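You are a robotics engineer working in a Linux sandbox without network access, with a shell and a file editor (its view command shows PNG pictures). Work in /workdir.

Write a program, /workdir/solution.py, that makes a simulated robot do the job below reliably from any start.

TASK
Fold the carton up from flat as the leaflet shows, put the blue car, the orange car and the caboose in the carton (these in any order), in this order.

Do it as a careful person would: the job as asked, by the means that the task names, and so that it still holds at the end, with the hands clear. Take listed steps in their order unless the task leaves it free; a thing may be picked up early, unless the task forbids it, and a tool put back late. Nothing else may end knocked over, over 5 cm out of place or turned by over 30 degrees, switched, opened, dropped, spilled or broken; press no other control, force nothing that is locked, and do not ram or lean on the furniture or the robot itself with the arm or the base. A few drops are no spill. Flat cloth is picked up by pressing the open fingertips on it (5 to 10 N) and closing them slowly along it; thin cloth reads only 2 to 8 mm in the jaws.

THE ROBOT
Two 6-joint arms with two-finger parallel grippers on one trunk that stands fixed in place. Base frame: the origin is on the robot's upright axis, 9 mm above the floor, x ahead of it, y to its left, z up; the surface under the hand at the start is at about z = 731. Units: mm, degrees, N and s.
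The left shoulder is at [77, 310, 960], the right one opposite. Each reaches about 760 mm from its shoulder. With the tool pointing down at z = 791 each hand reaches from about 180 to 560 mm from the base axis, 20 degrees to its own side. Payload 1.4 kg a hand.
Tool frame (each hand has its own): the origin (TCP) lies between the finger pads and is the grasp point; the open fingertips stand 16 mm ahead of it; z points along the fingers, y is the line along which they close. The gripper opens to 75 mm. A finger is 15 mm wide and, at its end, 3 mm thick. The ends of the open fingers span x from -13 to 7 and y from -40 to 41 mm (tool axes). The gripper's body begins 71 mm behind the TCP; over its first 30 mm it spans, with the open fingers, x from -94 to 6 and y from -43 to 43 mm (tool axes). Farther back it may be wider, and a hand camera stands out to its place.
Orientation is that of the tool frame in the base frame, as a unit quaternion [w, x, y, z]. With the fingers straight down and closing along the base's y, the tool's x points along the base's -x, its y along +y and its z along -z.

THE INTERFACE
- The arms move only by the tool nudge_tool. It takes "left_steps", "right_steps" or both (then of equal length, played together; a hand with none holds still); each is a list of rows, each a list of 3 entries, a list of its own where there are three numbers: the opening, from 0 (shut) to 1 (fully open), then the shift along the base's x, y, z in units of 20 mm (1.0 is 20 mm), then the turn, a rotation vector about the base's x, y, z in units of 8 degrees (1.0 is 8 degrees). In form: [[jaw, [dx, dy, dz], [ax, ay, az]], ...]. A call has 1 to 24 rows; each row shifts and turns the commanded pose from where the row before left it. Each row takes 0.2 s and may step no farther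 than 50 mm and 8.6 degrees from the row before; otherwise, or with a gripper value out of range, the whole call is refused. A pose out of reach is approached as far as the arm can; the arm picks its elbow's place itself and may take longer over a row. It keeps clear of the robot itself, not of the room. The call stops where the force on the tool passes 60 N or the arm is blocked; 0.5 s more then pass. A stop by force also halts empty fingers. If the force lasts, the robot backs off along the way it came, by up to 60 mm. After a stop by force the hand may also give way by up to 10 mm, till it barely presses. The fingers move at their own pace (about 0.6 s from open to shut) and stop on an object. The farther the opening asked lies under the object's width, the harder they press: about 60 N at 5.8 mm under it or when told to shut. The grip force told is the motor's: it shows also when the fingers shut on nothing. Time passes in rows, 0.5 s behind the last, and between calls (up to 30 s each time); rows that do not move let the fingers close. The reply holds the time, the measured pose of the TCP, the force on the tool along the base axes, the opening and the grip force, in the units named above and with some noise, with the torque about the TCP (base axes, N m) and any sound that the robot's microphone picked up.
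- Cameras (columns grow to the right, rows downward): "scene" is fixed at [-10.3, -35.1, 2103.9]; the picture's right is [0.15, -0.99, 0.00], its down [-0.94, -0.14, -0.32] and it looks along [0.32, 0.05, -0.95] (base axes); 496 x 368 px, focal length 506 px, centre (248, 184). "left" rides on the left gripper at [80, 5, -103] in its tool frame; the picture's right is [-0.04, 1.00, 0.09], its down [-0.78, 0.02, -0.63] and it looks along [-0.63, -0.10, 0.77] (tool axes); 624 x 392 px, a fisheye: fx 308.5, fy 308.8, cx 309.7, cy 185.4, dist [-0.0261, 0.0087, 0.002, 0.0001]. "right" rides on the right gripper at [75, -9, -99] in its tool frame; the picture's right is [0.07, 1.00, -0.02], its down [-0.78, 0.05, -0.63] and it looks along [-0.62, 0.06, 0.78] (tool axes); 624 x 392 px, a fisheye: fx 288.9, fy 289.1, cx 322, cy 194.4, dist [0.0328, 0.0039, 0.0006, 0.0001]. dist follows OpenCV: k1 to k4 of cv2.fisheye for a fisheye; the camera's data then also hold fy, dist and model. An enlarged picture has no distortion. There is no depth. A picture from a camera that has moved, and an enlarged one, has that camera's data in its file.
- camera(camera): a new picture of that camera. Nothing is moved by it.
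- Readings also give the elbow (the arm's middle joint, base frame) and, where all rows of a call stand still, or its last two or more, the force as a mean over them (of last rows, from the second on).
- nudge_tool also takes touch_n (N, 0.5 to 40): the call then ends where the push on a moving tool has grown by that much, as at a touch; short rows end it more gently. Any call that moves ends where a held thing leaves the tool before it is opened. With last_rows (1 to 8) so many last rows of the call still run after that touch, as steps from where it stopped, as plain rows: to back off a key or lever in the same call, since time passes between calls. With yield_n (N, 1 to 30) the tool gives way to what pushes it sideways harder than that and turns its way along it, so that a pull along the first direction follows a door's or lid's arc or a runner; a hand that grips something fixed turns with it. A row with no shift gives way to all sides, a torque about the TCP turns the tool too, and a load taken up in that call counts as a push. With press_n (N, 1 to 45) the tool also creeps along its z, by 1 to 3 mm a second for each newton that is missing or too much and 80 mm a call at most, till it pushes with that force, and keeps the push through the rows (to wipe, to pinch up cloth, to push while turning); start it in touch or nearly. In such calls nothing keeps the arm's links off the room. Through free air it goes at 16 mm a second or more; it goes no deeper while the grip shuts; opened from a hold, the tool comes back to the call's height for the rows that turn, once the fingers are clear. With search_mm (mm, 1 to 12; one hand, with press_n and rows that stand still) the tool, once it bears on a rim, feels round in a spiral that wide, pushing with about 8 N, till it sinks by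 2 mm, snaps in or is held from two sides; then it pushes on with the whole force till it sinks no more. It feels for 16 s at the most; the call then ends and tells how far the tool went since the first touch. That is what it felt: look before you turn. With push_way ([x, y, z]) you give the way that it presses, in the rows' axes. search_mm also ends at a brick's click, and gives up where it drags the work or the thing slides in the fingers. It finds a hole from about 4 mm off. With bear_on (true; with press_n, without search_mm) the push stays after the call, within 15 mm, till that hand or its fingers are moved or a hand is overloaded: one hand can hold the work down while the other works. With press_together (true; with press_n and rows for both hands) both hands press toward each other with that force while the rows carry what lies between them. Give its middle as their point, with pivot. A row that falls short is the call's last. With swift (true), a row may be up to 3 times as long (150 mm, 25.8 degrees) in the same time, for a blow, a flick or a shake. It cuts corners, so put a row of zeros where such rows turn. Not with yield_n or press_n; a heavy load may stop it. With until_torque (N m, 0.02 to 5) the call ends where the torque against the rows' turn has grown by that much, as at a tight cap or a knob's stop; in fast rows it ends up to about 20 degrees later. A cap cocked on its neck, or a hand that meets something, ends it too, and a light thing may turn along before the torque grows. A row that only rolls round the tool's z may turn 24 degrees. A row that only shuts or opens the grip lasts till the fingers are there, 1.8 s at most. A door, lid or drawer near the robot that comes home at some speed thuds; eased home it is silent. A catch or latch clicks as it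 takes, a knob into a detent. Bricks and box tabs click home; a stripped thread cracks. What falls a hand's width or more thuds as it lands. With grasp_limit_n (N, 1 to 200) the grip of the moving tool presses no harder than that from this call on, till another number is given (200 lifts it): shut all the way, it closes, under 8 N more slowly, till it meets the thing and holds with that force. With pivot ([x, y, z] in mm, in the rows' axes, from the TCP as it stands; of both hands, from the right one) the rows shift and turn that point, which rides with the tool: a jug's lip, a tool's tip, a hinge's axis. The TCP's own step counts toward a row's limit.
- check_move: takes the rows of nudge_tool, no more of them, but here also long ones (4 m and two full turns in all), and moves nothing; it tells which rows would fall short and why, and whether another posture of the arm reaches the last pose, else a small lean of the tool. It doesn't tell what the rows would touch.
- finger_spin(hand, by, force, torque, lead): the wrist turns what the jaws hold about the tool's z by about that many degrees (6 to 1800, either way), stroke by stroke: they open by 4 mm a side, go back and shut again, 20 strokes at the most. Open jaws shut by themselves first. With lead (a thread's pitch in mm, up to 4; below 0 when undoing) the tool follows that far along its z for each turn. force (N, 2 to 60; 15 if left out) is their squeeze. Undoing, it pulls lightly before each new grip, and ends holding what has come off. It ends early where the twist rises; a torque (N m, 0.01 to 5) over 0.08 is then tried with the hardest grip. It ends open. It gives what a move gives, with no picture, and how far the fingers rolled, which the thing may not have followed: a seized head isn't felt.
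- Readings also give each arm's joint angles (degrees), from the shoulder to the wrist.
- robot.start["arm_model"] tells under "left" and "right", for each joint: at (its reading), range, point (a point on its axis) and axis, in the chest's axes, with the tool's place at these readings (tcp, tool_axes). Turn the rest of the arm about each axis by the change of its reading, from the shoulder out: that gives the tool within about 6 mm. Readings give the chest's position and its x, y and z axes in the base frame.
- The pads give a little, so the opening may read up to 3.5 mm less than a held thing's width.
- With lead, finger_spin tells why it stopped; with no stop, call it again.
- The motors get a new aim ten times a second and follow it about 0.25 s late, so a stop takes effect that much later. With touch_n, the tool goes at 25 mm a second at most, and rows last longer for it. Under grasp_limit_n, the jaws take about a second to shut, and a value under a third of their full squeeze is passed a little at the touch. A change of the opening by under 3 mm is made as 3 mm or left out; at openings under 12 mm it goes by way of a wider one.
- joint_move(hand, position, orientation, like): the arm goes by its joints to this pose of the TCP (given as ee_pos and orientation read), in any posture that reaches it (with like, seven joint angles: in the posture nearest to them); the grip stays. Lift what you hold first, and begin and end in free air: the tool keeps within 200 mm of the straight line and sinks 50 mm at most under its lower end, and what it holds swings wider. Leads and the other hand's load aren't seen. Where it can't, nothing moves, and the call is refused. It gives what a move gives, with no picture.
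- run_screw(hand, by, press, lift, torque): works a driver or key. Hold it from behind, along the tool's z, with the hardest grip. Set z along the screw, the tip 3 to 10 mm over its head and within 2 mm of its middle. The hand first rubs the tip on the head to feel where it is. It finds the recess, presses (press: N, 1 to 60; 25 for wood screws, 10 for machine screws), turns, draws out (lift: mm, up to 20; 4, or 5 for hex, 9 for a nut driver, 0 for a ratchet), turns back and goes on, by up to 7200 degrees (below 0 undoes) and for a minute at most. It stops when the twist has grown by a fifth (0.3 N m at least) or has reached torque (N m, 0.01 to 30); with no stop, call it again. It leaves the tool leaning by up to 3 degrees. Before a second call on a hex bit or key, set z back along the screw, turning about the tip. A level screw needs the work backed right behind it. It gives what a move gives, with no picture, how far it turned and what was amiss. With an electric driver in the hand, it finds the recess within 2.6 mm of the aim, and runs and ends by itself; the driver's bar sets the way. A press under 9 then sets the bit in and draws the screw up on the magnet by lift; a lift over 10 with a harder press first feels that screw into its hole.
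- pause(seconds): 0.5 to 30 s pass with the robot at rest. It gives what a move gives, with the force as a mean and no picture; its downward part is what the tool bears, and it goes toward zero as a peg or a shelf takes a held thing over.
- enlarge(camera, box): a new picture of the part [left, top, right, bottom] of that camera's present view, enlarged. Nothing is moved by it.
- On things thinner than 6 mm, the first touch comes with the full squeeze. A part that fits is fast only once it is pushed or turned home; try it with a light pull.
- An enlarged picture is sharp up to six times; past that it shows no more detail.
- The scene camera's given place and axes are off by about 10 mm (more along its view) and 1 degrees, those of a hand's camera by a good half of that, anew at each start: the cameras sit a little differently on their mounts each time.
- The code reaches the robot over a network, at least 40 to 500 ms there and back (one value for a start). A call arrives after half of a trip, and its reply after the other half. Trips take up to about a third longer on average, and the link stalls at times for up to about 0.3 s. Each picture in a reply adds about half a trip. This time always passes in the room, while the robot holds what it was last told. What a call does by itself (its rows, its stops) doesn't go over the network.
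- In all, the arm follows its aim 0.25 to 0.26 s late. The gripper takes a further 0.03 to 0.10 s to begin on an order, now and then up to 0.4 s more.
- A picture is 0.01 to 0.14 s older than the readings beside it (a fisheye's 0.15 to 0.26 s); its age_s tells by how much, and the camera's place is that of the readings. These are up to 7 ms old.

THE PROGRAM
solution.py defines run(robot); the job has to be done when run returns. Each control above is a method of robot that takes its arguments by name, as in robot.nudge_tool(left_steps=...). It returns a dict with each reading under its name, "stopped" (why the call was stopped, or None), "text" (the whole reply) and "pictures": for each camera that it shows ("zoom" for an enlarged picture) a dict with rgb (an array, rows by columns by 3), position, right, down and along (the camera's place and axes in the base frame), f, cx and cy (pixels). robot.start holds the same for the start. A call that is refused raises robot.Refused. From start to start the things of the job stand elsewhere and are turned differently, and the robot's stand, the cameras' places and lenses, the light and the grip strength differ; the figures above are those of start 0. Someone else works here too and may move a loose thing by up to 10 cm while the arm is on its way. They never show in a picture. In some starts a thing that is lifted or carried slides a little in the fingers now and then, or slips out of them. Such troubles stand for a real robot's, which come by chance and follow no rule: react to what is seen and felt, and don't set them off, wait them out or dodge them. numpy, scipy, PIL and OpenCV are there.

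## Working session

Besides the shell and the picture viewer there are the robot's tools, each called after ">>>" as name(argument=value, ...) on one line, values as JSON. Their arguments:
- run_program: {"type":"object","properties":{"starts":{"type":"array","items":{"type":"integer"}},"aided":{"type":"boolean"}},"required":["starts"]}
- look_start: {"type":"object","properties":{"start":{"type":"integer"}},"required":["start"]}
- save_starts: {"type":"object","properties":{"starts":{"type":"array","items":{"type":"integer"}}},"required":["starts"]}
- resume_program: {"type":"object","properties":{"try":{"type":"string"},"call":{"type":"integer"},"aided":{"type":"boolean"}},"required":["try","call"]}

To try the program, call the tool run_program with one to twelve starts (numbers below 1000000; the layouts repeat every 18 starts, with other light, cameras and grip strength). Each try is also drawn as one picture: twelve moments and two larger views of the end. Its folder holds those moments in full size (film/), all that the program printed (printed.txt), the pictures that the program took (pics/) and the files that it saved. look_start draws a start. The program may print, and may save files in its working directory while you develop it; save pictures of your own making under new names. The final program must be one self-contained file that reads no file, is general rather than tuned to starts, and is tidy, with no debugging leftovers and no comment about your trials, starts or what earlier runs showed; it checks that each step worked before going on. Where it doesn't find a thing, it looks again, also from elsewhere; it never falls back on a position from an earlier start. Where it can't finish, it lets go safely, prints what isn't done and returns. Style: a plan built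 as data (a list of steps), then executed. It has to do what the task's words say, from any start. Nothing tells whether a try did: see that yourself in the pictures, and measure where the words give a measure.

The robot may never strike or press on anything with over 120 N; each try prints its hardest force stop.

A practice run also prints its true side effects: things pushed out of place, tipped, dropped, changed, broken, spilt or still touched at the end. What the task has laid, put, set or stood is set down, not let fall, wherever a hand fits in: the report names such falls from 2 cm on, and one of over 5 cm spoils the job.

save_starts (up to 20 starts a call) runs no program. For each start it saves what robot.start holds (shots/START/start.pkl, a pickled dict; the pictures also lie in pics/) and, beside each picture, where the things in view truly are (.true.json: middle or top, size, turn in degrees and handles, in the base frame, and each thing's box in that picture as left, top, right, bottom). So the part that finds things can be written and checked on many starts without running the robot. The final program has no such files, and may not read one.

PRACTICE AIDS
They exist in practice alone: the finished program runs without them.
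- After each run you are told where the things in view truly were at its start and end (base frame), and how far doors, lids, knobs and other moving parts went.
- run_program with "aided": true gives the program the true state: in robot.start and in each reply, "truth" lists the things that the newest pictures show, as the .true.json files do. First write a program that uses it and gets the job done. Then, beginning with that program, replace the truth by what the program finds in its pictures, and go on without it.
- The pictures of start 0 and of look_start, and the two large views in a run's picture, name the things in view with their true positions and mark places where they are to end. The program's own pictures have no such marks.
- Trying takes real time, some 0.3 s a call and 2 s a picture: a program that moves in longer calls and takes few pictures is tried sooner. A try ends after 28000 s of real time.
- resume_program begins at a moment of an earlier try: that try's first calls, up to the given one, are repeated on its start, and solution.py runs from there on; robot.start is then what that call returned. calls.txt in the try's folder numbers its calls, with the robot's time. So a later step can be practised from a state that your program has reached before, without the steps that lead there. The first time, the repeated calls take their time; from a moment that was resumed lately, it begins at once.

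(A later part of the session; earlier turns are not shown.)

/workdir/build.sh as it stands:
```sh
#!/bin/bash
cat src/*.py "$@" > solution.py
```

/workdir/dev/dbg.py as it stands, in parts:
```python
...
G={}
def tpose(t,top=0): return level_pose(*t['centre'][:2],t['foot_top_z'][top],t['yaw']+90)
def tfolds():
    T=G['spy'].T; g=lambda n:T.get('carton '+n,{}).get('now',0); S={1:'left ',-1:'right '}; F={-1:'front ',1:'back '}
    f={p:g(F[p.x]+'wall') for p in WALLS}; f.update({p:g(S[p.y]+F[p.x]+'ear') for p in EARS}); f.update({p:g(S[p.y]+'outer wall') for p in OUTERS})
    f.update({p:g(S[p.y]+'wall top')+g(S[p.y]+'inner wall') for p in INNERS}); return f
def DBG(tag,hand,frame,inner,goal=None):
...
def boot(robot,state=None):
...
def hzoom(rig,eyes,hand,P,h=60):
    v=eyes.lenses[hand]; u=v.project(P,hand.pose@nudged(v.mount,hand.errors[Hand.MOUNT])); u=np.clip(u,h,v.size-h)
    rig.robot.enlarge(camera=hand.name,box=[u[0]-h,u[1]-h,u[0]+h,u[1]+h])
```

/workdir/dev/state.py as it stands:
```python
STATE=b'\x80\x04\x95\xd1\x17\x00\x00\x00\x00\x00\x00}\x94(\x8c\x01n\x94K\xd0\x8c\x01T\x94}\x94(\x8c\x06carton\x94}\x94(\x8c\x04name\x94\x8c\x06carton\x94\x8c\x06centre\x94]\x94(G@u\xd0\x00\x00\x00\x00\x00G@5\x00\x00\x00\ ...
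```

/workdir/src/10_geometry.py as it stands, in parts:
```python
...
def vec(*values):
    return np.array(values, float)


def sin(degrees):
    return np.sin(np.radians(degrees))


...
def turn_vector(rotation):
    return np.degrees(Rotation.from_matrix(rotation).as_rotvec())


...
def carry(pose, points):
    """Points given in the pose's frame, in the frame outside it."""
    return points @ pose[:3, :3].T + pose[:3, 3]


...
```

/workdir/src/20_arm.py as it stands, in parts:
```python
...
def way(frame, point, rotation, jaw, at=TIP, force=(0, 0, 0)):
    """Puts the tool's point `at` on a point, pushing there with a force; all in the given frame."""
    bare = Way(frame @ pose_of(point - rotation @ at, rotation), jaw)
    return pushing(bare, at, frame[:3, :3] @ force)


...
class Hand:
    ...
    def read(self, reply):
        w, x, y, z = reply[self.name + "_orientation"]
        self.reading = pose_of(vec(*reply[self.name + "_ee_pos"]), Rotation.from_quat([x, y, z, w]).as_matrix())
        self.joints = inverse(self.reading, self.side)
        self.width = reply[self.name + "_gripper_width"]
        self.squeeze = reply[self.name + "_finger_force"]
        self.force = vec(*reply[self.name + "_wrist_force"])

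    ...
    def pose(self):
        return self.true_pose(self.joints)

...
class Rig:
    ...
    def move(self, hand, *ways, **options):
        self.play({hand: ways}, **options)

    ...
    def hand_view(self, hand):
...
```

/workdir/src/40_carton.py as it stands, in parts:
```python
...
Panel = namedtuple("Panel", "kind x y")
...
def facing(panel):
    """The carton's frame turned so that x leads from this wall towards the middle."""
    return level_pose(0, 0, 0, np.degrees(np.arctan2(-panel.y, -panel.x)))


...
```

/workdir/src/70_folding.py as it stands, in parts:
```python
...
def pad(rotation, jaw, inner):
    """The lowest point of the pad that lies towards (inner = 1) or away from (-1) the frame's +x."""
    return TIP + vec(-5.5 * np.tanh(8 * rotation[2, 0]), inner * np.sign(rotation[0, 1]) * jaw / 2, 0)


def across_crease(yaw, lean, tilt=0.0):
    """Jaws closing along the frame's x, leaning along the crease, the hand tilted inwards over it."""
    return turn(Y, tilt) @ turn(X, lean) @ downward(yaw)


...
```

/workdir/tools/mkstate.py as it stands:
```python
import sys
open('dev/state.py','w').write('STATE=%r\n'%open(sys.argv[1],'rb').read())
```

>>> resume_program(try="028_start16", call=208, aided=true)

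```text
start 16: the program ran to its end; ended at 550 s after 48 calls; force stops 0; side effects: stock box right inner is still touched; picture: runs/042_start16/film.png
truly, at the start (base frame, mm): carton middle [350.0, 21.0, 755.0], turned -81.0 degrees; blue car middle [484.0, -213.0, 778.0], turned 61.0 degrees; carton inside top [353.0, 22.0, 757.0], turned -81.0 degrees; orange car middle [420.0, -358.0, 776.0], turned 109.0 degrees; caboose middle [325.0, 318.0, 779.0], turned 157.0 degrees; carton right inner wall middle [384.0, -184.0, 755.0], turned to 0.0 degrees (shut 90.0, open 0.0); carton right wall top middle [378.0, -152.0, 755.0], turned to -0.0 degrees (shut 90.0, open 0.0); carton right outer wall middle [373.0, -118.0, 755.0], turned to 0.0 degrees (shut 90.0, open 0.0); stock box kit board middle [348.0, 19.0, 749.0], turned -76.0 degrees; carton left outer wall middle [326.0, 161.0, 755.0], turned to 0.0 degrees (shut 90.0, open 0.0); carton right front ear middle [264.0, -139.0, 755.0], turned to 0.0 degrees (shut 90.0, open 0.0); carton front wall middle [239.0, 3.0, 755.0], turned to 0.0 degrees (shut 90.0, open 0.0); carton left wall top middle [321.0, 194.0, 755.0], turned to 0.0 degrees (shut 90.0, open 0.0); carton left front ear middle [217.0, 146.0, 755.0], turned to 0.0 degrees (shut 90.0, open 0.0); carton back wall middle [460.0, 40.0, 755.0], turned to 0.0 degrees (shut 90.0, open 0.0); carton left inner wall middle [315.0, 227.0, 755.0], turned to 0.0 degrees (shut 90.0, open 0.0)
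truly, at the end (base frame, mm): carton middle [352.0, 21.0, 755.0], turned -77.0 degrees; blue car middle [484.0, -213.0, 778.0], turned 61.0 degrees; carton inside top [356.0, 22.0, 757.0], turned -77.0 degrees; orange car middle [420.0, -358.0, 776.0], turned 109.0 degrees; caboose middle [325.0, 318.0, 779.0], turned 157.0 degrees; carton right inner wall middle [377.0, -87.0, 827.0], turned to 38.3 degrees (shut 90.0, open 0.0); carton right wall top middle [383.0, -115.0, 811.0], turned to 57.8 degrees (shut 90.0, open 0.0); carton right outer wall middle [380.0, -102.0, 782.0], turned to 59.8 degrees (shut 90.0, open 0.0); carton right front ear middle [326.0, -102.0, 793.0], turned to 80.2 degrees (shut 90.0, open 0.0); carton right back ear middle [429.0, -78.0, 793.0], turned to 80.2 degrees (shut 90.0, open 0.0); carton left back ear middle [379.0, 150.0, 793.0], turned to 70.9 degrees (shut 90.0, open 0.0); carton back wall middle [439.0, 41.0, 785.0], turned to 75.7 degrees (shut 90.0, open 0.0); stock box kit board middle [348.0, 18.0, 749.0], turned -76.0 degrees; carton left outer wall middle [320.0, 159.0, 756.0], turned to 0.0 degrees (shut 90.0, open 0.0); carton front wall middle [265.0, 1.0, 785.0], turned to 75.7 degrees (shut 90.0, open 0.0); carton left front ear middle [272.0, 126.0, 792.0], turned to 69.5 degrees (shut 90.0, open 0.0)
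truly, parts that move: carton right inner wall turns from 90 (shut) to 0 (open) degrees: 0 at the start, 0 to 67.7 on the way, 38.3 at the end; carton right wall top turns from 90 (shut) to 0 (open) degrees: -0 at the start, -0 to 98.6 on the way, 57.8 at the end; carton right outer wall turns from 90 (shut) to 0 (open) degrees: 0 at the start, 0 to 89.4 on the way, 59.8 at the end; carton left outer wall turns from 90 (shut) to 0 (open) degrees: 0 at the start, 0 to 0 on the way, 0 at the end; carton right front ear turns from 90 (shut) to 0 (open) degrees: 0 at the start, 0 to 94.2 on the way, 80.2 at the end; carton front wall turns from 90 (shut) to 0 (open) degrees: 0 at the start, 0 to 86.1 on the way, 75.7 at the end; carton left wall top turns from 90 (shut) to 0 (open) degrees: 0 at the start, 0 to 0 on the way, -0 at the end; carton left front ear turns from 90 (shut) to 0 (open) degrees: 0 at the start, 0 to 69.6 on the way, 69.5 at the end
  team right (0, -90, 0, -20) 0 [  -0.  -145.3  137.1]
  team left None 6 [40. 50.  3.]
216 hold l [40.  51.8 -0.3] w0 g41 F [-3  1  8] bw=62 fw=64 lbe=71 lfe=70 rbe=74 rfe=73 riw=7 row=34 rwt=27 c=(349, 21, 755, -79)
221 w5 r [ 3.4  3.8 -1.8] w75 g0 F [-1 -1 -2] riw=6 row=24 rwt=26
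222 w10 r [1.1 5.8 3. ] w65 g0 F [-1 -1  1] 
223 w15 r [ 2.  12.9  5. ] w65 g0 F [-7 -3  2] 
224 w18 r [ 3.4  1.8 -4.8] w65 g0 F [ 1  1 -3] 
  team right 11 0 [  -0.  -108.5   82.2]
  team left None 18 [-81.5  60.    3. ]
  team left None 9 [81.5 75.   3. ]
230 hold l [-79.4  66.8  -0.1] w5 g1 F [ 1 -1  9] fw=85 rfe=74 row=25 c=(353, 20, 755, -77)
235 w4 r [ 0.7  0.6 -1.4] w14 g0 F [ 2 -2 -3] rfe=80 row=37
236 w8 r [-0.5 -4.4  0.9] w14 g0 F [-7 -4  1] fw=84 rbe=100 rfe=90 riw=8 row=89 rwt=35
237 w11 r [-0.4  1.1  4.1] w44 g0 F [0 1 6] rbe=104 rfe=89 riw=12 row=87 rwt=48
238 free l [61.8 95.9 83.3] w75 g0 F [ 2 -2 -3] bw=63 fw=78 rfe=90 riw=13 c=(352, 21, 755, -77)
243 hold l [83.3 79.  -1.2] w5 g0 F [1 2 9] bw=88 rbe=89
244 w2 r [-1.2  0.1  4.3] w39 g1 F [-5 -2  6] rbe=90 rfe=94 riw=18 row=89
245 w4 r [-1.  -0.5  4.1] w42 g1 F [ 0 -1  5] fw=81 riw=19 rwt=65
246 w6 r [-1.1 -0.7  5.4] w42 g1 F [ 0 -1  7] fw=85 rfe=93 riw=20 rwt=83
247 w8 r [-1.1 -2.   5.7] w38 g1 F [0 1 8] fw=86 rfe=90 riw=28 row=88 rwt=99
248 w10 r [-1.9  1.2  6.9] w24 g2 F [-6 -3  8] riw=54 row=89 rwt=98
249 w12 r [-2.2  5.7 10.6] w18 g49 F [ 0 -5 16] riw=65 rwt=96
250 w14 r [-2.2  5.7 10.6] w18 g48 F [ 1 -4 16] riw=66
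251 w16 r [-2.3  5.6 10.6] w18 g48 F [ 0 -4 16] rwt=95
252 w18 r [-2.3  5.6 10.6] w18 g47 F [ 1 -5 17] riw=67
253 w20 r [-2.3  5.6 10.6] w18 g47 F [ 1 -4 15] riw=68 rwt=94
254 w22 r [-1.5  2.6  4.7] w30 g1 F [-1  1  4] riw=63 rwt=97
255 w24 r [ 1.5 -2.1 -2.1] w30 g0 F [ 1  1 -3] rbe=87 rfe=81 riw=38 row=61 rwt=58
256 free l [ 77.4 -98.4  80.3] w75 g0 F [-1  0 -3] bw=76 fw=76 rbe=80 rfe=80 row=60
```

```bash
cd /workdir; tail -12 runs/042_start16/calls.txt | head -5; ls runs/042_start16; cat > dev/t4.py <<'E'
def run(robot):
    rig,space,mover,eyes,f=boot(robot,STATE); h=rig.right
    T=G['spy'].T; space.carton=tpose(T['carton']); space.carton[:3,3]+=G['shift']; space.folds=tfolds()
    h.command=h.reading; fr=space.carton@facing(Panel('outer',0,-1))
    p=h.here; print(turn_vector(fr[:3,:3].T@h.pose[:3,:3]@across_crease(-90,0,0).T))
    def step(w,dz=0,**k):
        r=rig.robot.nudge_tool(right_steps=[[w/75,[0,0,dz/20/4],[0,0,0]]]*4,**k); h.read(r); DBG('w%d'%w,h,fr,1)
    step(24,7)
    for w,dz in ((20,1),(16,1),(12.5,1),(8,0),(8,0),(4,0)): step(w,dz)
    hzoom(rig,eyes,h,carry(space.carton,vec(0,-100,10)),120)
    step(16); step(30); step(40,80); rig.hand_view(h)
E
python3 tools/mkstate.py runs/042_start16/state_224.pkl; ./build.sh dev/dbg.py dev/state.py dev/t4.py
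```

```text
245 533.1 s nudge_tool
246 534.3 s nudge_tool
247 535.5 s nudge_tool
248 536.7 s nudge_tool
249 538.4 s nudge_tool
calls.txt
film
film.png
pics
printed.txt
solution.py
state_211.pkl
state_225.pklTraceback (most recent call last):
  File "/workdir/tools/mkstate.py", line 2, in <module>
    open('dev/state.py','w').write('STATE=%r\n'%open(sys.argv[1],'rb').read())
                                                ~~~~^^^^^^^^^^^^^^^^^^
FileNotFoundError: [Errno 2] No such file or directory: 'runs/042_start16/state_224.pkl'
```

>>> resume_program(try="042_start16", call=248, aided=true)

```text
start 16: the program crashed; ended at 537 s after 0 calls; force stops 0; side effects: stock box is still touched; stock box back is still touched; stock box right inner is still touched; picture: runs/043_start16/film.png
truly, at the start (base frame, mm): carton middle [350.0, 21.0, 755.0], turned -81.0 degrees; blue car middle [484.0, -213.0, 778.0], turned 61.0 degrees; carton inside top [353.0, 22.0, 757.0], turned -81.0 degrees; orange car middle [420.0, -358.0, 776.0], turned 109.0 degrees; caboose middle [325.0, 318.0, 779.0], turned 157.0 degrees; carton right inner wall middle [384.0, -184.0, 755.0], turned to 0.0 degrees (shut 90.0, open 0.0); carton right wall top middle [378.0, -152.0, 755.0], turned to -0.0 degrees (shut 90.0, open 0.0); carton right outer wall middle [373.0, -118.0, 755.0], turned to 0.0 degrees (shut 90.0, open 0.0); stock box kit board middle [348.0, 19.0, 749.0], turned -76.0 degrees; carton left outer wall middle [326.0, 161.0, 755.0], turned to 0.0 degrees (shut 90.0, open 0.0); carton right front ear middle [264.0, -139.0, 755.0], turned to 0.0 degrees (shut 90.0, open 0.0); carton front wall middle [239.0, 3.0, 755.0], turned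 to 0.0 degrees (shut 90.0, open 0.0); carton left wall top middle [321.0, 194.0, 755.0], turned to 0.0 degrees (shut 90.0, open 0.0); carton left front ear middle [217.0, 146.0, 755.0], turned to 0.0 degrees (shut 90.0, open 0.0); carton back wall middle [460.0, 40.0, 755.0], turned to 0.0 degrees (shut 90.0, open 0.0); carton left inner wall middle [315.0, 227.0, 755.0], turned to 0.0 degrees (shut 90.0, open 0.0)
truly, at the end (base frame, mm): carton middle [352.0, 21.0, 755.0], turned -77.0 degrees; blue car middle [484.0, -213.0, 778.0], turned 61.0 degrees; carton inside top [356.0, 22.0, 757.0], turned -77.0 degrees; orange car middle [420.0, -358.0, 776.0], turned 109.0 degrees; caboose middle [325.0, 318.0, 779.0], turned 157.0 degrees; carton right wall top middle [376.0, -85.0, 816.0], turned to 98.2 degrees (shut 90.0, open 0.0); carton right outer wall middle [377.0, -87.0, 786.0], turned to 88.9 degrees (shut 90.0, open 0.0); carton right inner wall middle [372.0, -68.0, 789.0], turned to 54.6 degrees (shut 90.0, open 0.0); carton right front ear middle [331.0, -94.0, 787.0], turned to 89.6 degrees (shut 90.0, open 0.0); carton right back ear middle [420.0, -74.0, 786.0], turned to 89.6 degrees (shut 90.0, open 0.0); carton left back ear middle [372.0, 148.0, 786.0], turned to 70.9 degrees (shut 90.0, open 0.0); carton back wall middle [433.0, 39.0, 786.0], turned to 87.8 degrees (shut 90.0, open 0.0); carton left outer wall middle [321.0, 159.0, 755.0], turned to 0.0 degrees (shut 90.0, open 0.0); stock box kit board middle [348.0, 18.0, 749.0], turned -76.0 degrees; carton left wall top middle [314.0, 192.0, 755.0], turned to -0.0 degrees (shut 90.0, open 0.0); carton front wall middle [271.0, 3.0, 786.0], turned to 86.1 degrees (shut 90.0, open 0.0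)
truly, parts that move: carton right inner wall turns from 90 (shut) to 0 (open) degrees: 0 at the start, 0 to 54.6 on the way, 54.6 at the end; carton right wall top turns from 90 (shut) to 0 (open) degrees: -0 at the start, -0 to 98.6 on the way, 98.2 at the end; carton right outer wall turns from 90 (shut) to 0 (open) degrees: 0 at the start, 0 to 89.4 on the way, 88.9 at the end; carton left outer wall turns from 90 (shut) to 0 (open) degrees: 0 at the start, 0 to 0 on the way, 0 at the end; carton right front ear turns from 90 (shut) to 0 (open) degrees: 0 at the start, 0 to 94.2 on the way, 89.6 at the end; carton front wall turns from 90 (shut) to 0 (open) degrees: 0 at the start, 0 to 86.1 on the way, 86.1 at the end; carton left wall top turns from 90 (shut) to 0 (open) degrees: 0 at the start, 0 to 0 on the way, -0 at the end; carton left front ear turns from 90 (shut) to 0 (open) degrees: 0 at the start, 0 to 69.6 on the way, 69.5 at the end
Traceback (most recent call last):
  File "solution.py", line 1162, in run
    rig,space,mover,eyes,f=boot(robot,STATE); h=rig.right
                                      ^^^^^
NameError: name 'STATE' is not defined
```

```bash
cd /workdir && cat > tools/mkstate.py <<'E'
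import sys,glob,os
p=sys.argv[1]
if not p.endswith('.pkl'):
    fs=glob.glob('runs/%s*/state_*.pkl'%p); n=lambda f:int(f.split('_')[-1][:-4]); lim=int(sys.argv[2]) if len(sys.argv)>2 else 1e9
    p=max([f for f in fs if n(f)<=lim],key=n); print(p)
d=open(p,'rb').read(); open('dev/state.py','w').write('STATE=%r\n'%d)
E
python3 tools/mkstate.py 042; ./build.sh dev/dbg.py dev/state.py dev/t4.py
```

```text
runs/042_start16/state_225.pkl
```

>>> resume_program(try="042_start16", call=248, aided=true)

```text
start 16: the program ran to its end; ended at 556 s after 15 calls; force stops 0; side effects: stock box is still touched; stock box back is still touched; picture: runs/044_start16/film.png
truly, at the start (base frame, mm): carton middle [350.0, 21.0, 755.0], turned -81.0 degrees; blue car middle [484.0, -213.0, 778.0], turned 61.0 degrees; carton inside top [353.0, 22.0, 757.0], turned -81.0 degrees; orange car middle [420.0, -358.0, 776.0], turned 109.0 degrees; caboose middle [325.0, 318.0, 779.0], turned 157.0 degrees; carton right inner wall middle [384.0, -184.0, 755.0], turned to 0.0 degrees (shut 90.0, open 0.0); carton right wall top middle [378.0, -152.0, 755.0], turned to -0.0 degrees (shut 90.0, open 0.0); carton right outer wall middle [373.0, -118.0, 755.0], turned to 0.0 degrees (shut 90.0, open 0.0); stock box kit board middle [348.0, 19.0, 749.0], turned -76.0 degrees; carton left outer wall middle [326.0, 161.0, 755.0], turned to 0.0 degrees (shut 90.0, open 0.0); carton right front ear middle [264.0, -139.0, 755.0], turned to 0.0 degrees (shut 90.0, open 0.0); carton front wall middle [239.0, 3.0, 755.0], turned to 0.0 degrees (shut 90.0, open 0.0); carton left wall top middle [321.0, 194.0, 755.0], turned to 0.0 degrees (shut 90.0, open 0.0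); carton left front ear middle [217.0, 146.0, 755.0], turned to 0.0 degrees (shut 90.0, open 0.0); carton back wall middle [460.0, 40.0, 755.0], turned to 0.0 degrees (shut 90.0, open 0.0); carton left inner wall middle [315.0, 227.0, 755.0], turned to 0.0 degrees (shut 90.0, open 0.0)
truly, at the end (base frame, mm): carton middle [351.0, 22.0, 755.0], turned -78.0 degrees; blue car middle [484.0, -213.0, 778.0], turned 61.0 degrees; carton inside top [355.0, 23.0, 757.0], turned -78.0 degrees; orange car middle [420.0, -358.0, 776.0], turned 109.0 degrees; caboose middle [325.0, 318.0, 779.0], turned 157.0 degrees; carton left back ear middle [373.0, 149.0, 786.0], turned to 70.9 degrees (shut 90.0, open 0.0); carton right inner wall middle [377.0, -98.0, 824.0], turned to 45.8 degrees (shut 90.0, open 0.0); carton back wall middle [432.0, 40.0, 786.0], turned to 87.3 degrees (shut 90.0, open 0.0); carton right wall top middle [382.0, -124.0, 805.0], turned to 54.1 degrees (shut 90.0, open 0.0); carton right front ear middle [320.0, -102.0, 795.0], turned to 78.0 degrees (shut 90.0, open 0.0); carton right outer wall middle [378.0, -106.0, 779.0], turned to 49.1 degrees (shut 90.0, open 0.0); carton right back ear middle [419.0, -76.0, 787.0], turned to 85.3 degrees (shut 90.0, open 0.0); carton left outer wall middle [321.0, 161.0, 756.0], turned to 0.4 degrees (shut 90.0, open 0.0); stock box kit board middle [348.0, 18.0, 749.0], turned -76.0 degrees; carton left wall top middle [314.0, 194.0, 756.0], turned to -0.0 degrees (shut 90.0, open 0.0); carton left front ear middle [269.0, 128.0, 794.0], turned to 69.5 degrees (shut 90.0, open 0.0)
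truly, parts that move: carton right inner wall turns from 90 (shut) to 0 (open) degrees: 0 at the start, 0 to 86.9 on the way, 45.8 at the end; carton right wall top turns from 90 (shut) to 0 (open) degrees: -0 at the start, -0 to 98.2 on the way, 54.1 at the end; carton right outer wall turns from 90 (shut) to 0 (open) degrees: 0 at the start, 0 to 89.1 on the way, 49.1 at the end; carton left outer wall turns from 90 (shut) to 0 (open) degrees: 0 at the start, 0 to 0.4 on the way, 0.4 at the end; carton right front ear turns from 90 (shut) to 0 (open) degrees: 0 at the start, 0 to 89.6 on the way, 78 at the end; carton front wall turns from 90 (shut) to 0 (open) degrees: 0 at the start, 0 to 86.1 on the way, 84.7 at the end; carton left wall top turns from 90 (shut) to 0 (open) degrees: 0 at the start, 0 to 0 on the way, -0 at the end; carton left front ear turns from 90 (shut) to 0 (open) degrees: 0 at the start, 0 to 69.5 on the way, 69.5 at the end
[ -0.2 -11.4  -1.2]
229 w24 r [-90.8   7.   30.8] w22 g4 F [ 1 -2 -6] bw=88 fw=86 lbe=71 lfe=70 rbe=90 rfe=90 riw=60 row=89 rwt=98 c=(352, 21, 755, -77)
  ! 230 stopped in row 2 (right hand): the held thing left the tool; the commanded pose is now the measured one
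230 w20 r [-91.8   6.8  31. ] w20 g4 F [ 0  0 -2] riw=64 rwt=97 c=(353, 21, 756, -77)
231 w16 r [-92.6   6.7  31.3] w19 g27 F [0 0 0] riw=65
232 w12 r [-91.7   7.6  31.7] w18 g50 F [-1  2  0] fw=85 riw=73 rwt=91 c=(352, 21, 757, -77)
233 w8 r [-92.2   8.   31.7] w17 g46 F [-1 -1 -1] riw=78 rwt=87 c=(352, 22, 756, -77)
234 w8 r [-92.8   8.1  31.7] w16 g41 F [-1  0  0] riw=83 rwt=84
235 w4 r [-93.4   8.3  31.6] w16 g38 F [-1 -1  0] riw=87 rwt=81 c=(352, 22, 756, -78)
237 w16 r [-92.9   8.4  31.9] w17 g5 F [ 0 -6  0] riw=83 rwt=84 c=(352, 22, 756, -77)
238 w30 r [-86.2   8.1  33.3] w30 g1 F [ 1 -5 -1] rfe=89 riw=72 row=88 rwt=82 c=(352, 22, 755, -77)
239 w40 r [-81.4   2.4 110. ] w40 g0 F [ 0 -1 -4] bw=87 rfe=78 riw=46 row=49 rwt=54 c=(351, 22, 755, -78)
```

```bash
cd /workdir && cat > dev/t4.py <<'E'
def run(robot):
    rig,space,mover,eyes,f=boot(robot,STATE); h=rig.right
    T=G['spy'].T; space.carton=tpose(T['carton']); space.carton[:3,3]+=G['shift']; space.folds=tfolds()
    h.command=h.reading; fr=space.carton@facing(Panel('outer',0,-1))
    def at(w,t,z):
        R=across_crease(-90,0,t); return way(fr,vec(-112.3-max(0,sin(t))*(63-z),0,z),R,w,pad(R,max(w,9.6),-1))
    def step(*a,n=3):
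        try: rig.move(h,*[at(*a)]*n,step=8)
        except Trouble as e: pass
        DBG(str(a),h,fr,1)
    step(34,0,24); step(34,5,14); step(30,5,14); step(24,3,15); step(18,1,16); step(13,0,16); step(8,0,16); step(4,0,16); step(4,0,16,n=8)
    hzoom(rig,eyes,h,carry(space.carton,vec(0,-100,10)),120)
    step(16,0,16); step(30,0,16); step(40,0,100); rig.hand_view(h)
E
./build.sh dev/dbg.py dev/state.py dev/t4.py
```

```text
(no output)
```

>>> resume_program(try="042_start16", call=248, aided=true)

```text
start 16: the program ran to its end; ended at 560 s after 17 calls; force stops 0; side effects: stock box is still touched; stock box back is still touched; picture: runs/045_start16/film.png
truly, at the start (base frame, mm): carton middle [350.0, 21.0, 755.0], turned -81.0 degrees; blue car middle [484.0, -213.0, 778.0], turned 61.0 degrees; carton inside top [353.0, 22.0, 757.0], turned -81.0 degrees; orange car middle [420.0, -358.0, 776.0], turned 109.0 degrees; caboose middle [325.0, 318.0, 779.0], turned 157.0 degrees; carton right inner wall middle [384.0, -184.0, 755.0], turned to 0.0 degrees (shut 90.0, open 0.0); carton right wall top middle [378.0, -152.0, 755.0], turned to -0.0 degrees (shut 90.0, open 0.0); carton right outer wall middle [373.0, -118.0, 755.0], turned to 0.0 degrees (shut 90.0, open 0.0); stock box kit board middle [348.0, 19.0, 749.0], turned -76.0 degrees; carton left outer wall middle [326.0, 161.0, 755.0], turned to 0.0 degrees (shut 90.0, open 0.0); carton right front ear middle [264.0, -139.0, 755.0], turned to 0.0 degrees (shut 90.0, open 0.0); carton front wall middle [239.0, 3.0, 755.0], turned to 0.0 degrees (shut 90.0, open 0.0); carton left wall top middle [321.0, 194.0, 755.0], turned to 0.0 degrees (shut 90.0, open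 0.0); carton left front ear middle [217.0, 146.0, 755.0], turned to 0.0 degrees (shut 90.0, open 0.0); carton back wall middle [460.0, 40.0, 755.0], turned to 0.0 degrees (shut 90.0, open 0.0); carton left inner wall middle [315.0, 227.0, 755.0], turned to 0.0 degrees (shut 90.0, open 0.0)
truly, at the end (base frame, mm): carton middle [352.0, 21.0, 756.0], turned -77.0 degrees; blue car middle [484.0, -213.0, 778.0], turned 61.0 degrees; carton inside top [356.0, 22.0, 757.0], turned -77.0 degrees; orange car middle [420.0, -358.0, 776.0], turned 109.0 degrees; caboose middle [325.0, 318.0, 779.0], turned 157.0 degrees; carton right inner wall middle [379.0, -97.0, 821.0], turned to 57.2 degrees (shut 90.0, open 0.0); carton left back ear middle [371.0, 149.0, 787.0], turned to 70.8 degrees (shut 90.0, open 0.0); carton back wall middle [433.0, 40.0, 786.0], turned to 86.8 degrees (shut 90.0, open 0.0); carton right wall top middle [386.0, -125.0, 806.0], turned to 49.7 degrees (shut 90.0, open 0.0); carton right back ear middle [422.0, -76.0, 787.0], turned to 85.0 degrees (shut 90.0, open 0.0); carton right front ear middle [326.0, -101.0, 792.0], turned to 81.2 degrees (shut 90.0, open 0.0); carton right outer wall middle [381.0, -106.0, 779.0], turned to 49.5 degrees (shut 90.0, open 0.0); carton left outer wall middle [320.0, 159.0, 756.0], turned to 0.8 degrees (shut 90.0, open 0.0); stock box kit board middle [348.0, 18.0, 749.0], turned -76.0 degrees; carton left wall top middle [312.0, 192.0, 757.0], turned to -0.0 degrees (shut 90.0, open 0.0); carton left front ear middle [271.0, 126.0, 792.0], turned to 69.4 degrees (shut 90.0, open 0.0)
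truly, parts that move: carton right inner wall turns from 90 (shut) to 0 (open) degrees: 0 at the start, 0 to 110.5 on the way, 57.2 at the end; carton right wall top turns from 90 (shut) to 0 (open) degrees: -0 at the start, -0 to 98.3 on the way, 49.7 at the end; carton right outer wall turns from 90 (shut) to 0 (open) degrees: 0 at the start, 0 to 90 on the way, 49.5 at the end; carton left outer wall turns from 90 (shut) to 0 (open) degrees: 0 at the start, 0 to 0.8 on the way, 0.8 at the end; carton right front ear turns from 90 (shut) to 0 (open) degrees: 0 at the start, 0 to 89.7 on the way, 81.2 at the end; carton front wall turns from 90 (shut) to 0 (open) degrees: 0 at the start, 0 to 86.1 on the way, 84 at the end; carton left wall top turns from 90 (shut) to 0 (open) degrees: 0 at the start, 0 to 0 on the way, -0 at the end; carton left front ear turns from 90 (shut) to 0 (open) degrees: 0 at the start, 0 to 69.5 on the way, 69.4 at the end
229 (34, 0, 24) r [-79.7   3.   21.8] w34 g1 F [-3  8  3] bw=88 fw=86 lbe=71 lfe=70 rbe=90 rfe=90 riw=51 row=89 rwt=98 c=(352, 21, 755, -77)
230 (34, 5, 14) r [-83.2   2.8   8.4] w34 g1 F [-1  6  4] riw=61
231 (30, 5, 14) r [-85.3   2.2   8.6] w31 g6 F [2 0 4] riw=65 row=90 rwt=95
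  ! 232 stopped in row 2 (right hand): the held thing left the tool; the commanded pose is now the measured one
232 (24, 3, 15) r [-90.8   2.3   9.5] w24 g1 F [ 0 -1  0] fw=85 riw=86 row=89 rwt=81
  ! 233 stopped in row 2 (right hand): the held thing left the tool; the commanded pose is now the measured one
233 (18, 1, 16) r [-94.1   1.8  12.7] w19 g2 F [-2  5  0] fw=84 riw=94 rwt=76 c=(353, 21, 756, -77)
234 (13, 0, 16) r [-100.4    1.4   14. ] w13 g0 F [ 3 -8 -2] bw=87 lfe=69 riw=109 row=90 rwt=69 c=(352, 22, 756, -77)
235 (8, 0, 16) r [-102.5    1.7   13.7] w9 g10 F [ 4 -8  0] riw=110 rwt=70
236 (4, 0, 16) r [-103.3    1.4   14.3] w8 g54 F [ 0  2 -1] c=(352, 21, 756, -77)
237 (4, 0, 16) r [-103.3    1.3   14.3] w8 g53 F [2 3 0] c=(353, 21, 756, -77)
239 (16, 0, 16) r [-97.7   2.2  14. ] w16 g0 F [ 1 -4 -3] riw=109 rwt=69
240 (30, 0, 16) r [-83.3   1.3  15.7] w30 g0 F [-2  4  0] rfe=89 riw=89 row=88 c=(353, 21, 756, -76)
241 (40, 0, 100) r [-75.9   1.1  96.9] w40 g0 F [-1 -2 -4] low=1 rfe=81 riw=57 row=50 rwt=50 c=(352, 21, 756, -77)
```

```bash
cd /workdir; tail -14 runs/045_start16/calls.txt | head -9; cat > dev/t4.py <<'E'
def run(robot):
    rig,space,mover,eyes,f=boot(robot,STATE); h=rig.right
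    T=G['spy'].T; space.carton=tpose(T['carton']); space.carton[:3,3]+=G['shift']; space.folds=tfolds()
    h.command=h.reading; fr=space.carton@facing(Panel('outer',0,-1))
    def at(w,z,F=0):
        R=across_crease(-90,0,0); return way(fr,vec(-111.3,0,z),R,w,pad(R,max(w,9.6),-1),-F*Z)
    def step(*a,n=3,**k):
        try: rig.move(h,*[at(*a)]*n,step=4,**k)
        except Trouble as e: pass
        DBG(str(a),h,fr,1)
    step(0,4,10,grasp_limit_n=8)
    for lim in (15,22):
        step(15,6,grasp_limit_n=200); step(15,24); step(0,24,n=7,grasp_limit_n=lim); step(0,4,1.7*lim)
    step(16,10,grasp_limit_n=200); step(30,16); step(40,100); rig.hand_view(h)
E
./build.sh dev/dbg.py dev/state.py dev/t4.py
```

```text
252 539.6 s nudge_tool
253 541.2 s nudge_tool
254 542.6 s nudge_tool
255 544.1 s nudge_tool
256 545.5 s nudge_tool
257 547.0 s nudge_tool
258 548.3 s nudge_tool
259 549.9 s nudge_tool
260 552.3 s nudge_tool
```

>>> resume_program(try="045_start16", call=258, aided=true)

```text
start 16: the program ran to its end; ended at 582 s after 16 calls; force stops 0; side effects: the hand isn't clear of stock box; picture: runs/046_start16/film.png
truly, at the start (base frame, mm): carton middle [350.0, 21.0, 755.0], turned -81.0 degrees; blue car middle [484.0, -213.0, 778.0], turned 61.0 degrees; carton inside top [353.0, 22.0, 757.0], turned -81.0 degrees; orange car middle [420.0, -358.0, 776.0], turned 109.0 degrees; caboose middle [325.0, 318.0, 779.0], turned 157.0 degrees; carton right inner wall middle [384.0, -184.0, 755.0], turned to 0.0 degrees (shut 90.0, open 0.0); carton right wall top middle [378.0, -152.0, 755.0], turned to -0.0 degrees (shut 90.0, open 0.0); carton right outer wall middle [373.0, -118.0, 755.0], turned to 0.0 degrees (shut 90.0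, open 0.0); stock box kit board middle [348.0, 19.0, 749.0], turned -76.0 degrees; carton left outer wall middle [326.0, 161.0, 755.0], turned to 0.0 degrees (shut 90.0, open 0.0); carton right front ear middle [264.0, -139.0, 755.0], turned to 0.0 degrees (shut 90.0, open 0.0); carton front wall middle [239.0, 3.0, 755.0], turned to 0.0 degrees (shut 90.0, open 0.0); carton left wall top middle [321.0, 194.0, 755.0], turned to 0.0 degrees (shut 90.0, open 0.0); carton left front ear middle [217.0, 146.0, 755.0], turned to 0.0 degrees (shut 90.0, open 0.0); carton back wall middle [460.0, 40.0, 755.0], turned to 0.0 degrees (shut 90.0, open 0.0); carton left inner wall middle [315.0, 227.0, 755.0], turned to 0.0 degrees (shut 90.0, open 0.0)
truly, at the end (base frame, mm): carton middle [353.0, 21.0, 755.0], turned -76.0 degrees; blue car middle [484.0, -213.0, 778.0], turned 61.0 degrees; carton inside top [356.0, 22.0, 757.0], turned -76.0 degrees; orange car middle [420.0, -358.0, 776.0], turned 109.0 degrees; caboose middle [325.0, 318.0, 779.0], turned 157.0 degrees; carton left back ear middle [371.0, 148.0, 786.0], turned to 70.8 degrees (shut 90.0, open 0.0); carton right wall top middle [378.0, -84.0, 816.0], turned to 92.9 degrees (shut 90.0, open 0.0); carton back wall middle [433.0, 40.0, 786.0], turned to 88.0 degrees (shut 90.0, open 0.0); carton right inner wall middle [377.0, -80.0, 786.0], turned to 86.5 degrees (shut 90.0, open 0.0); carton right outer wall middle [379.0, -87.0, 786.0], turned to 89.5 degrees (shut 90.0, open 0.0); carton right front ear middle [333.0, -95.0, 786.0], turned to 89.6 degrees (shut 90.0, open 0.0); carton left outer wall middle [319.0, 158.0, 756.0], turned to 0.3 degrees (shut 90.0, open 0.0); stock box kit board middle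 [348.0, 18.0, 749.0], turned -76.0 degrees; carton left wall top middle [311.0, 191.0, 756.0], turned to -0.0 degrees (shut 90.0, open 0.0); carton left front ear middle [277.0, 127.0, 786.0], turned to 69.3 degrees (shut 90.0, open 0.0); carton front wall middle [272.0, 1.0, 786.0], turned to 87.3 degrees (shut 90.0, open 0.0)
truly, parts that move: carton right inner wall turns from 90 (shut) to 0 (open) degrees: 0 at the start, 0 to 109.9 on the way, 86.5 at the end; carton right wall top turns from 90 (shut) to 0 (open) degrees: -0 at the start, -0 to 98.3 on the way, 92.9 at the end; carton right outer wall turns from 90 (shut) to 0 (open) degrees: 0 at the start, 0 to 90 on the way, 89.5 at the end; carton left outer wall turns from 90 (shut) to 0 (open) degrees: 0 at the start, 0 to 0.4 on the way, 0.3 at the end; carton right front ear turns from 90 (shut) to 0 (open) degrees: 0 at the start, 0 to 89.7 on the way, 89.6 at the end; carton front wall turns from 90 (shut) to 0 (open) degrees: 0 at the start, 0 to 87.3 on the way, 87.3 at the end; carton left wall top turns from 90 (shut) to 0 (open) degrees: 0 at the start, 0 to 0 on the way, -0 at the end; carton left front ear turns from 90 (shut) to 0 (open) degrees: 0 at the start, 0 to 69.4 on the way, 69.3 at the end
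  ! 229 heard: click, click
229 (0, 4, 10) r [-104.     1.8    9.5] w9 g10 F [ 1  0 17] bw=87 fw=87 lbe=71 lfe=69 rbe=90 rfe=90 riw=99 row=90 rwt=81 c=(352, 21, 756, -77)
230 (15, 6) r [-98.4  -0.4   6.4] w15 g0 F [ 0  1 -3] bw=88 riw=98 c=(352, 21, 755, -77)
231 (15, 24) r [-97.8  -0.8  22.7] w15 g0 F [ 1 -3 -3] 
232 (0, 24) r [-103.2   -0.8   23.9] w9 g31 F [-1  3  0] riw=99 c=(352, 22, 756, -77)
233 (0, 4, 25.5) r [-105.3    3.4   12.2] w9 g31 F [ 0  0 38] 
234 (15, 6) r [-99.1  -1.8   5.8] w15 g0 F [ 2 -7 -3] riw=97 rwt=82 c=(353, 21, 755, -77)
235 (15, 24) r [-99.4  -0.1  23.7] w15 g0 F [ 1 -1 -4] 
236 (0, 24) r [-103.4   -0.9   23.6] w9 g32 F [ 0 -1  0] riw=98 c=(352, 21, 756, -76)
237 (0, 4, 37.4) r [-105.7    3.7   10.1] w9 g32 F [-1  3 48] riw=86 rwt=95
238 (16, 10) r [-99.8   0.6   7.7] w16 g0 F [-1  0 -4] rwt=93 c=(353, 21, 755, -76)
239 (30, 16) r [-85.6   0.6  14.5] w30 g0 F [-1  0 -3] 
240 (40, 100) r [-75.    0.5 100.4] w40 g0 F [ 1 -7  0]
```

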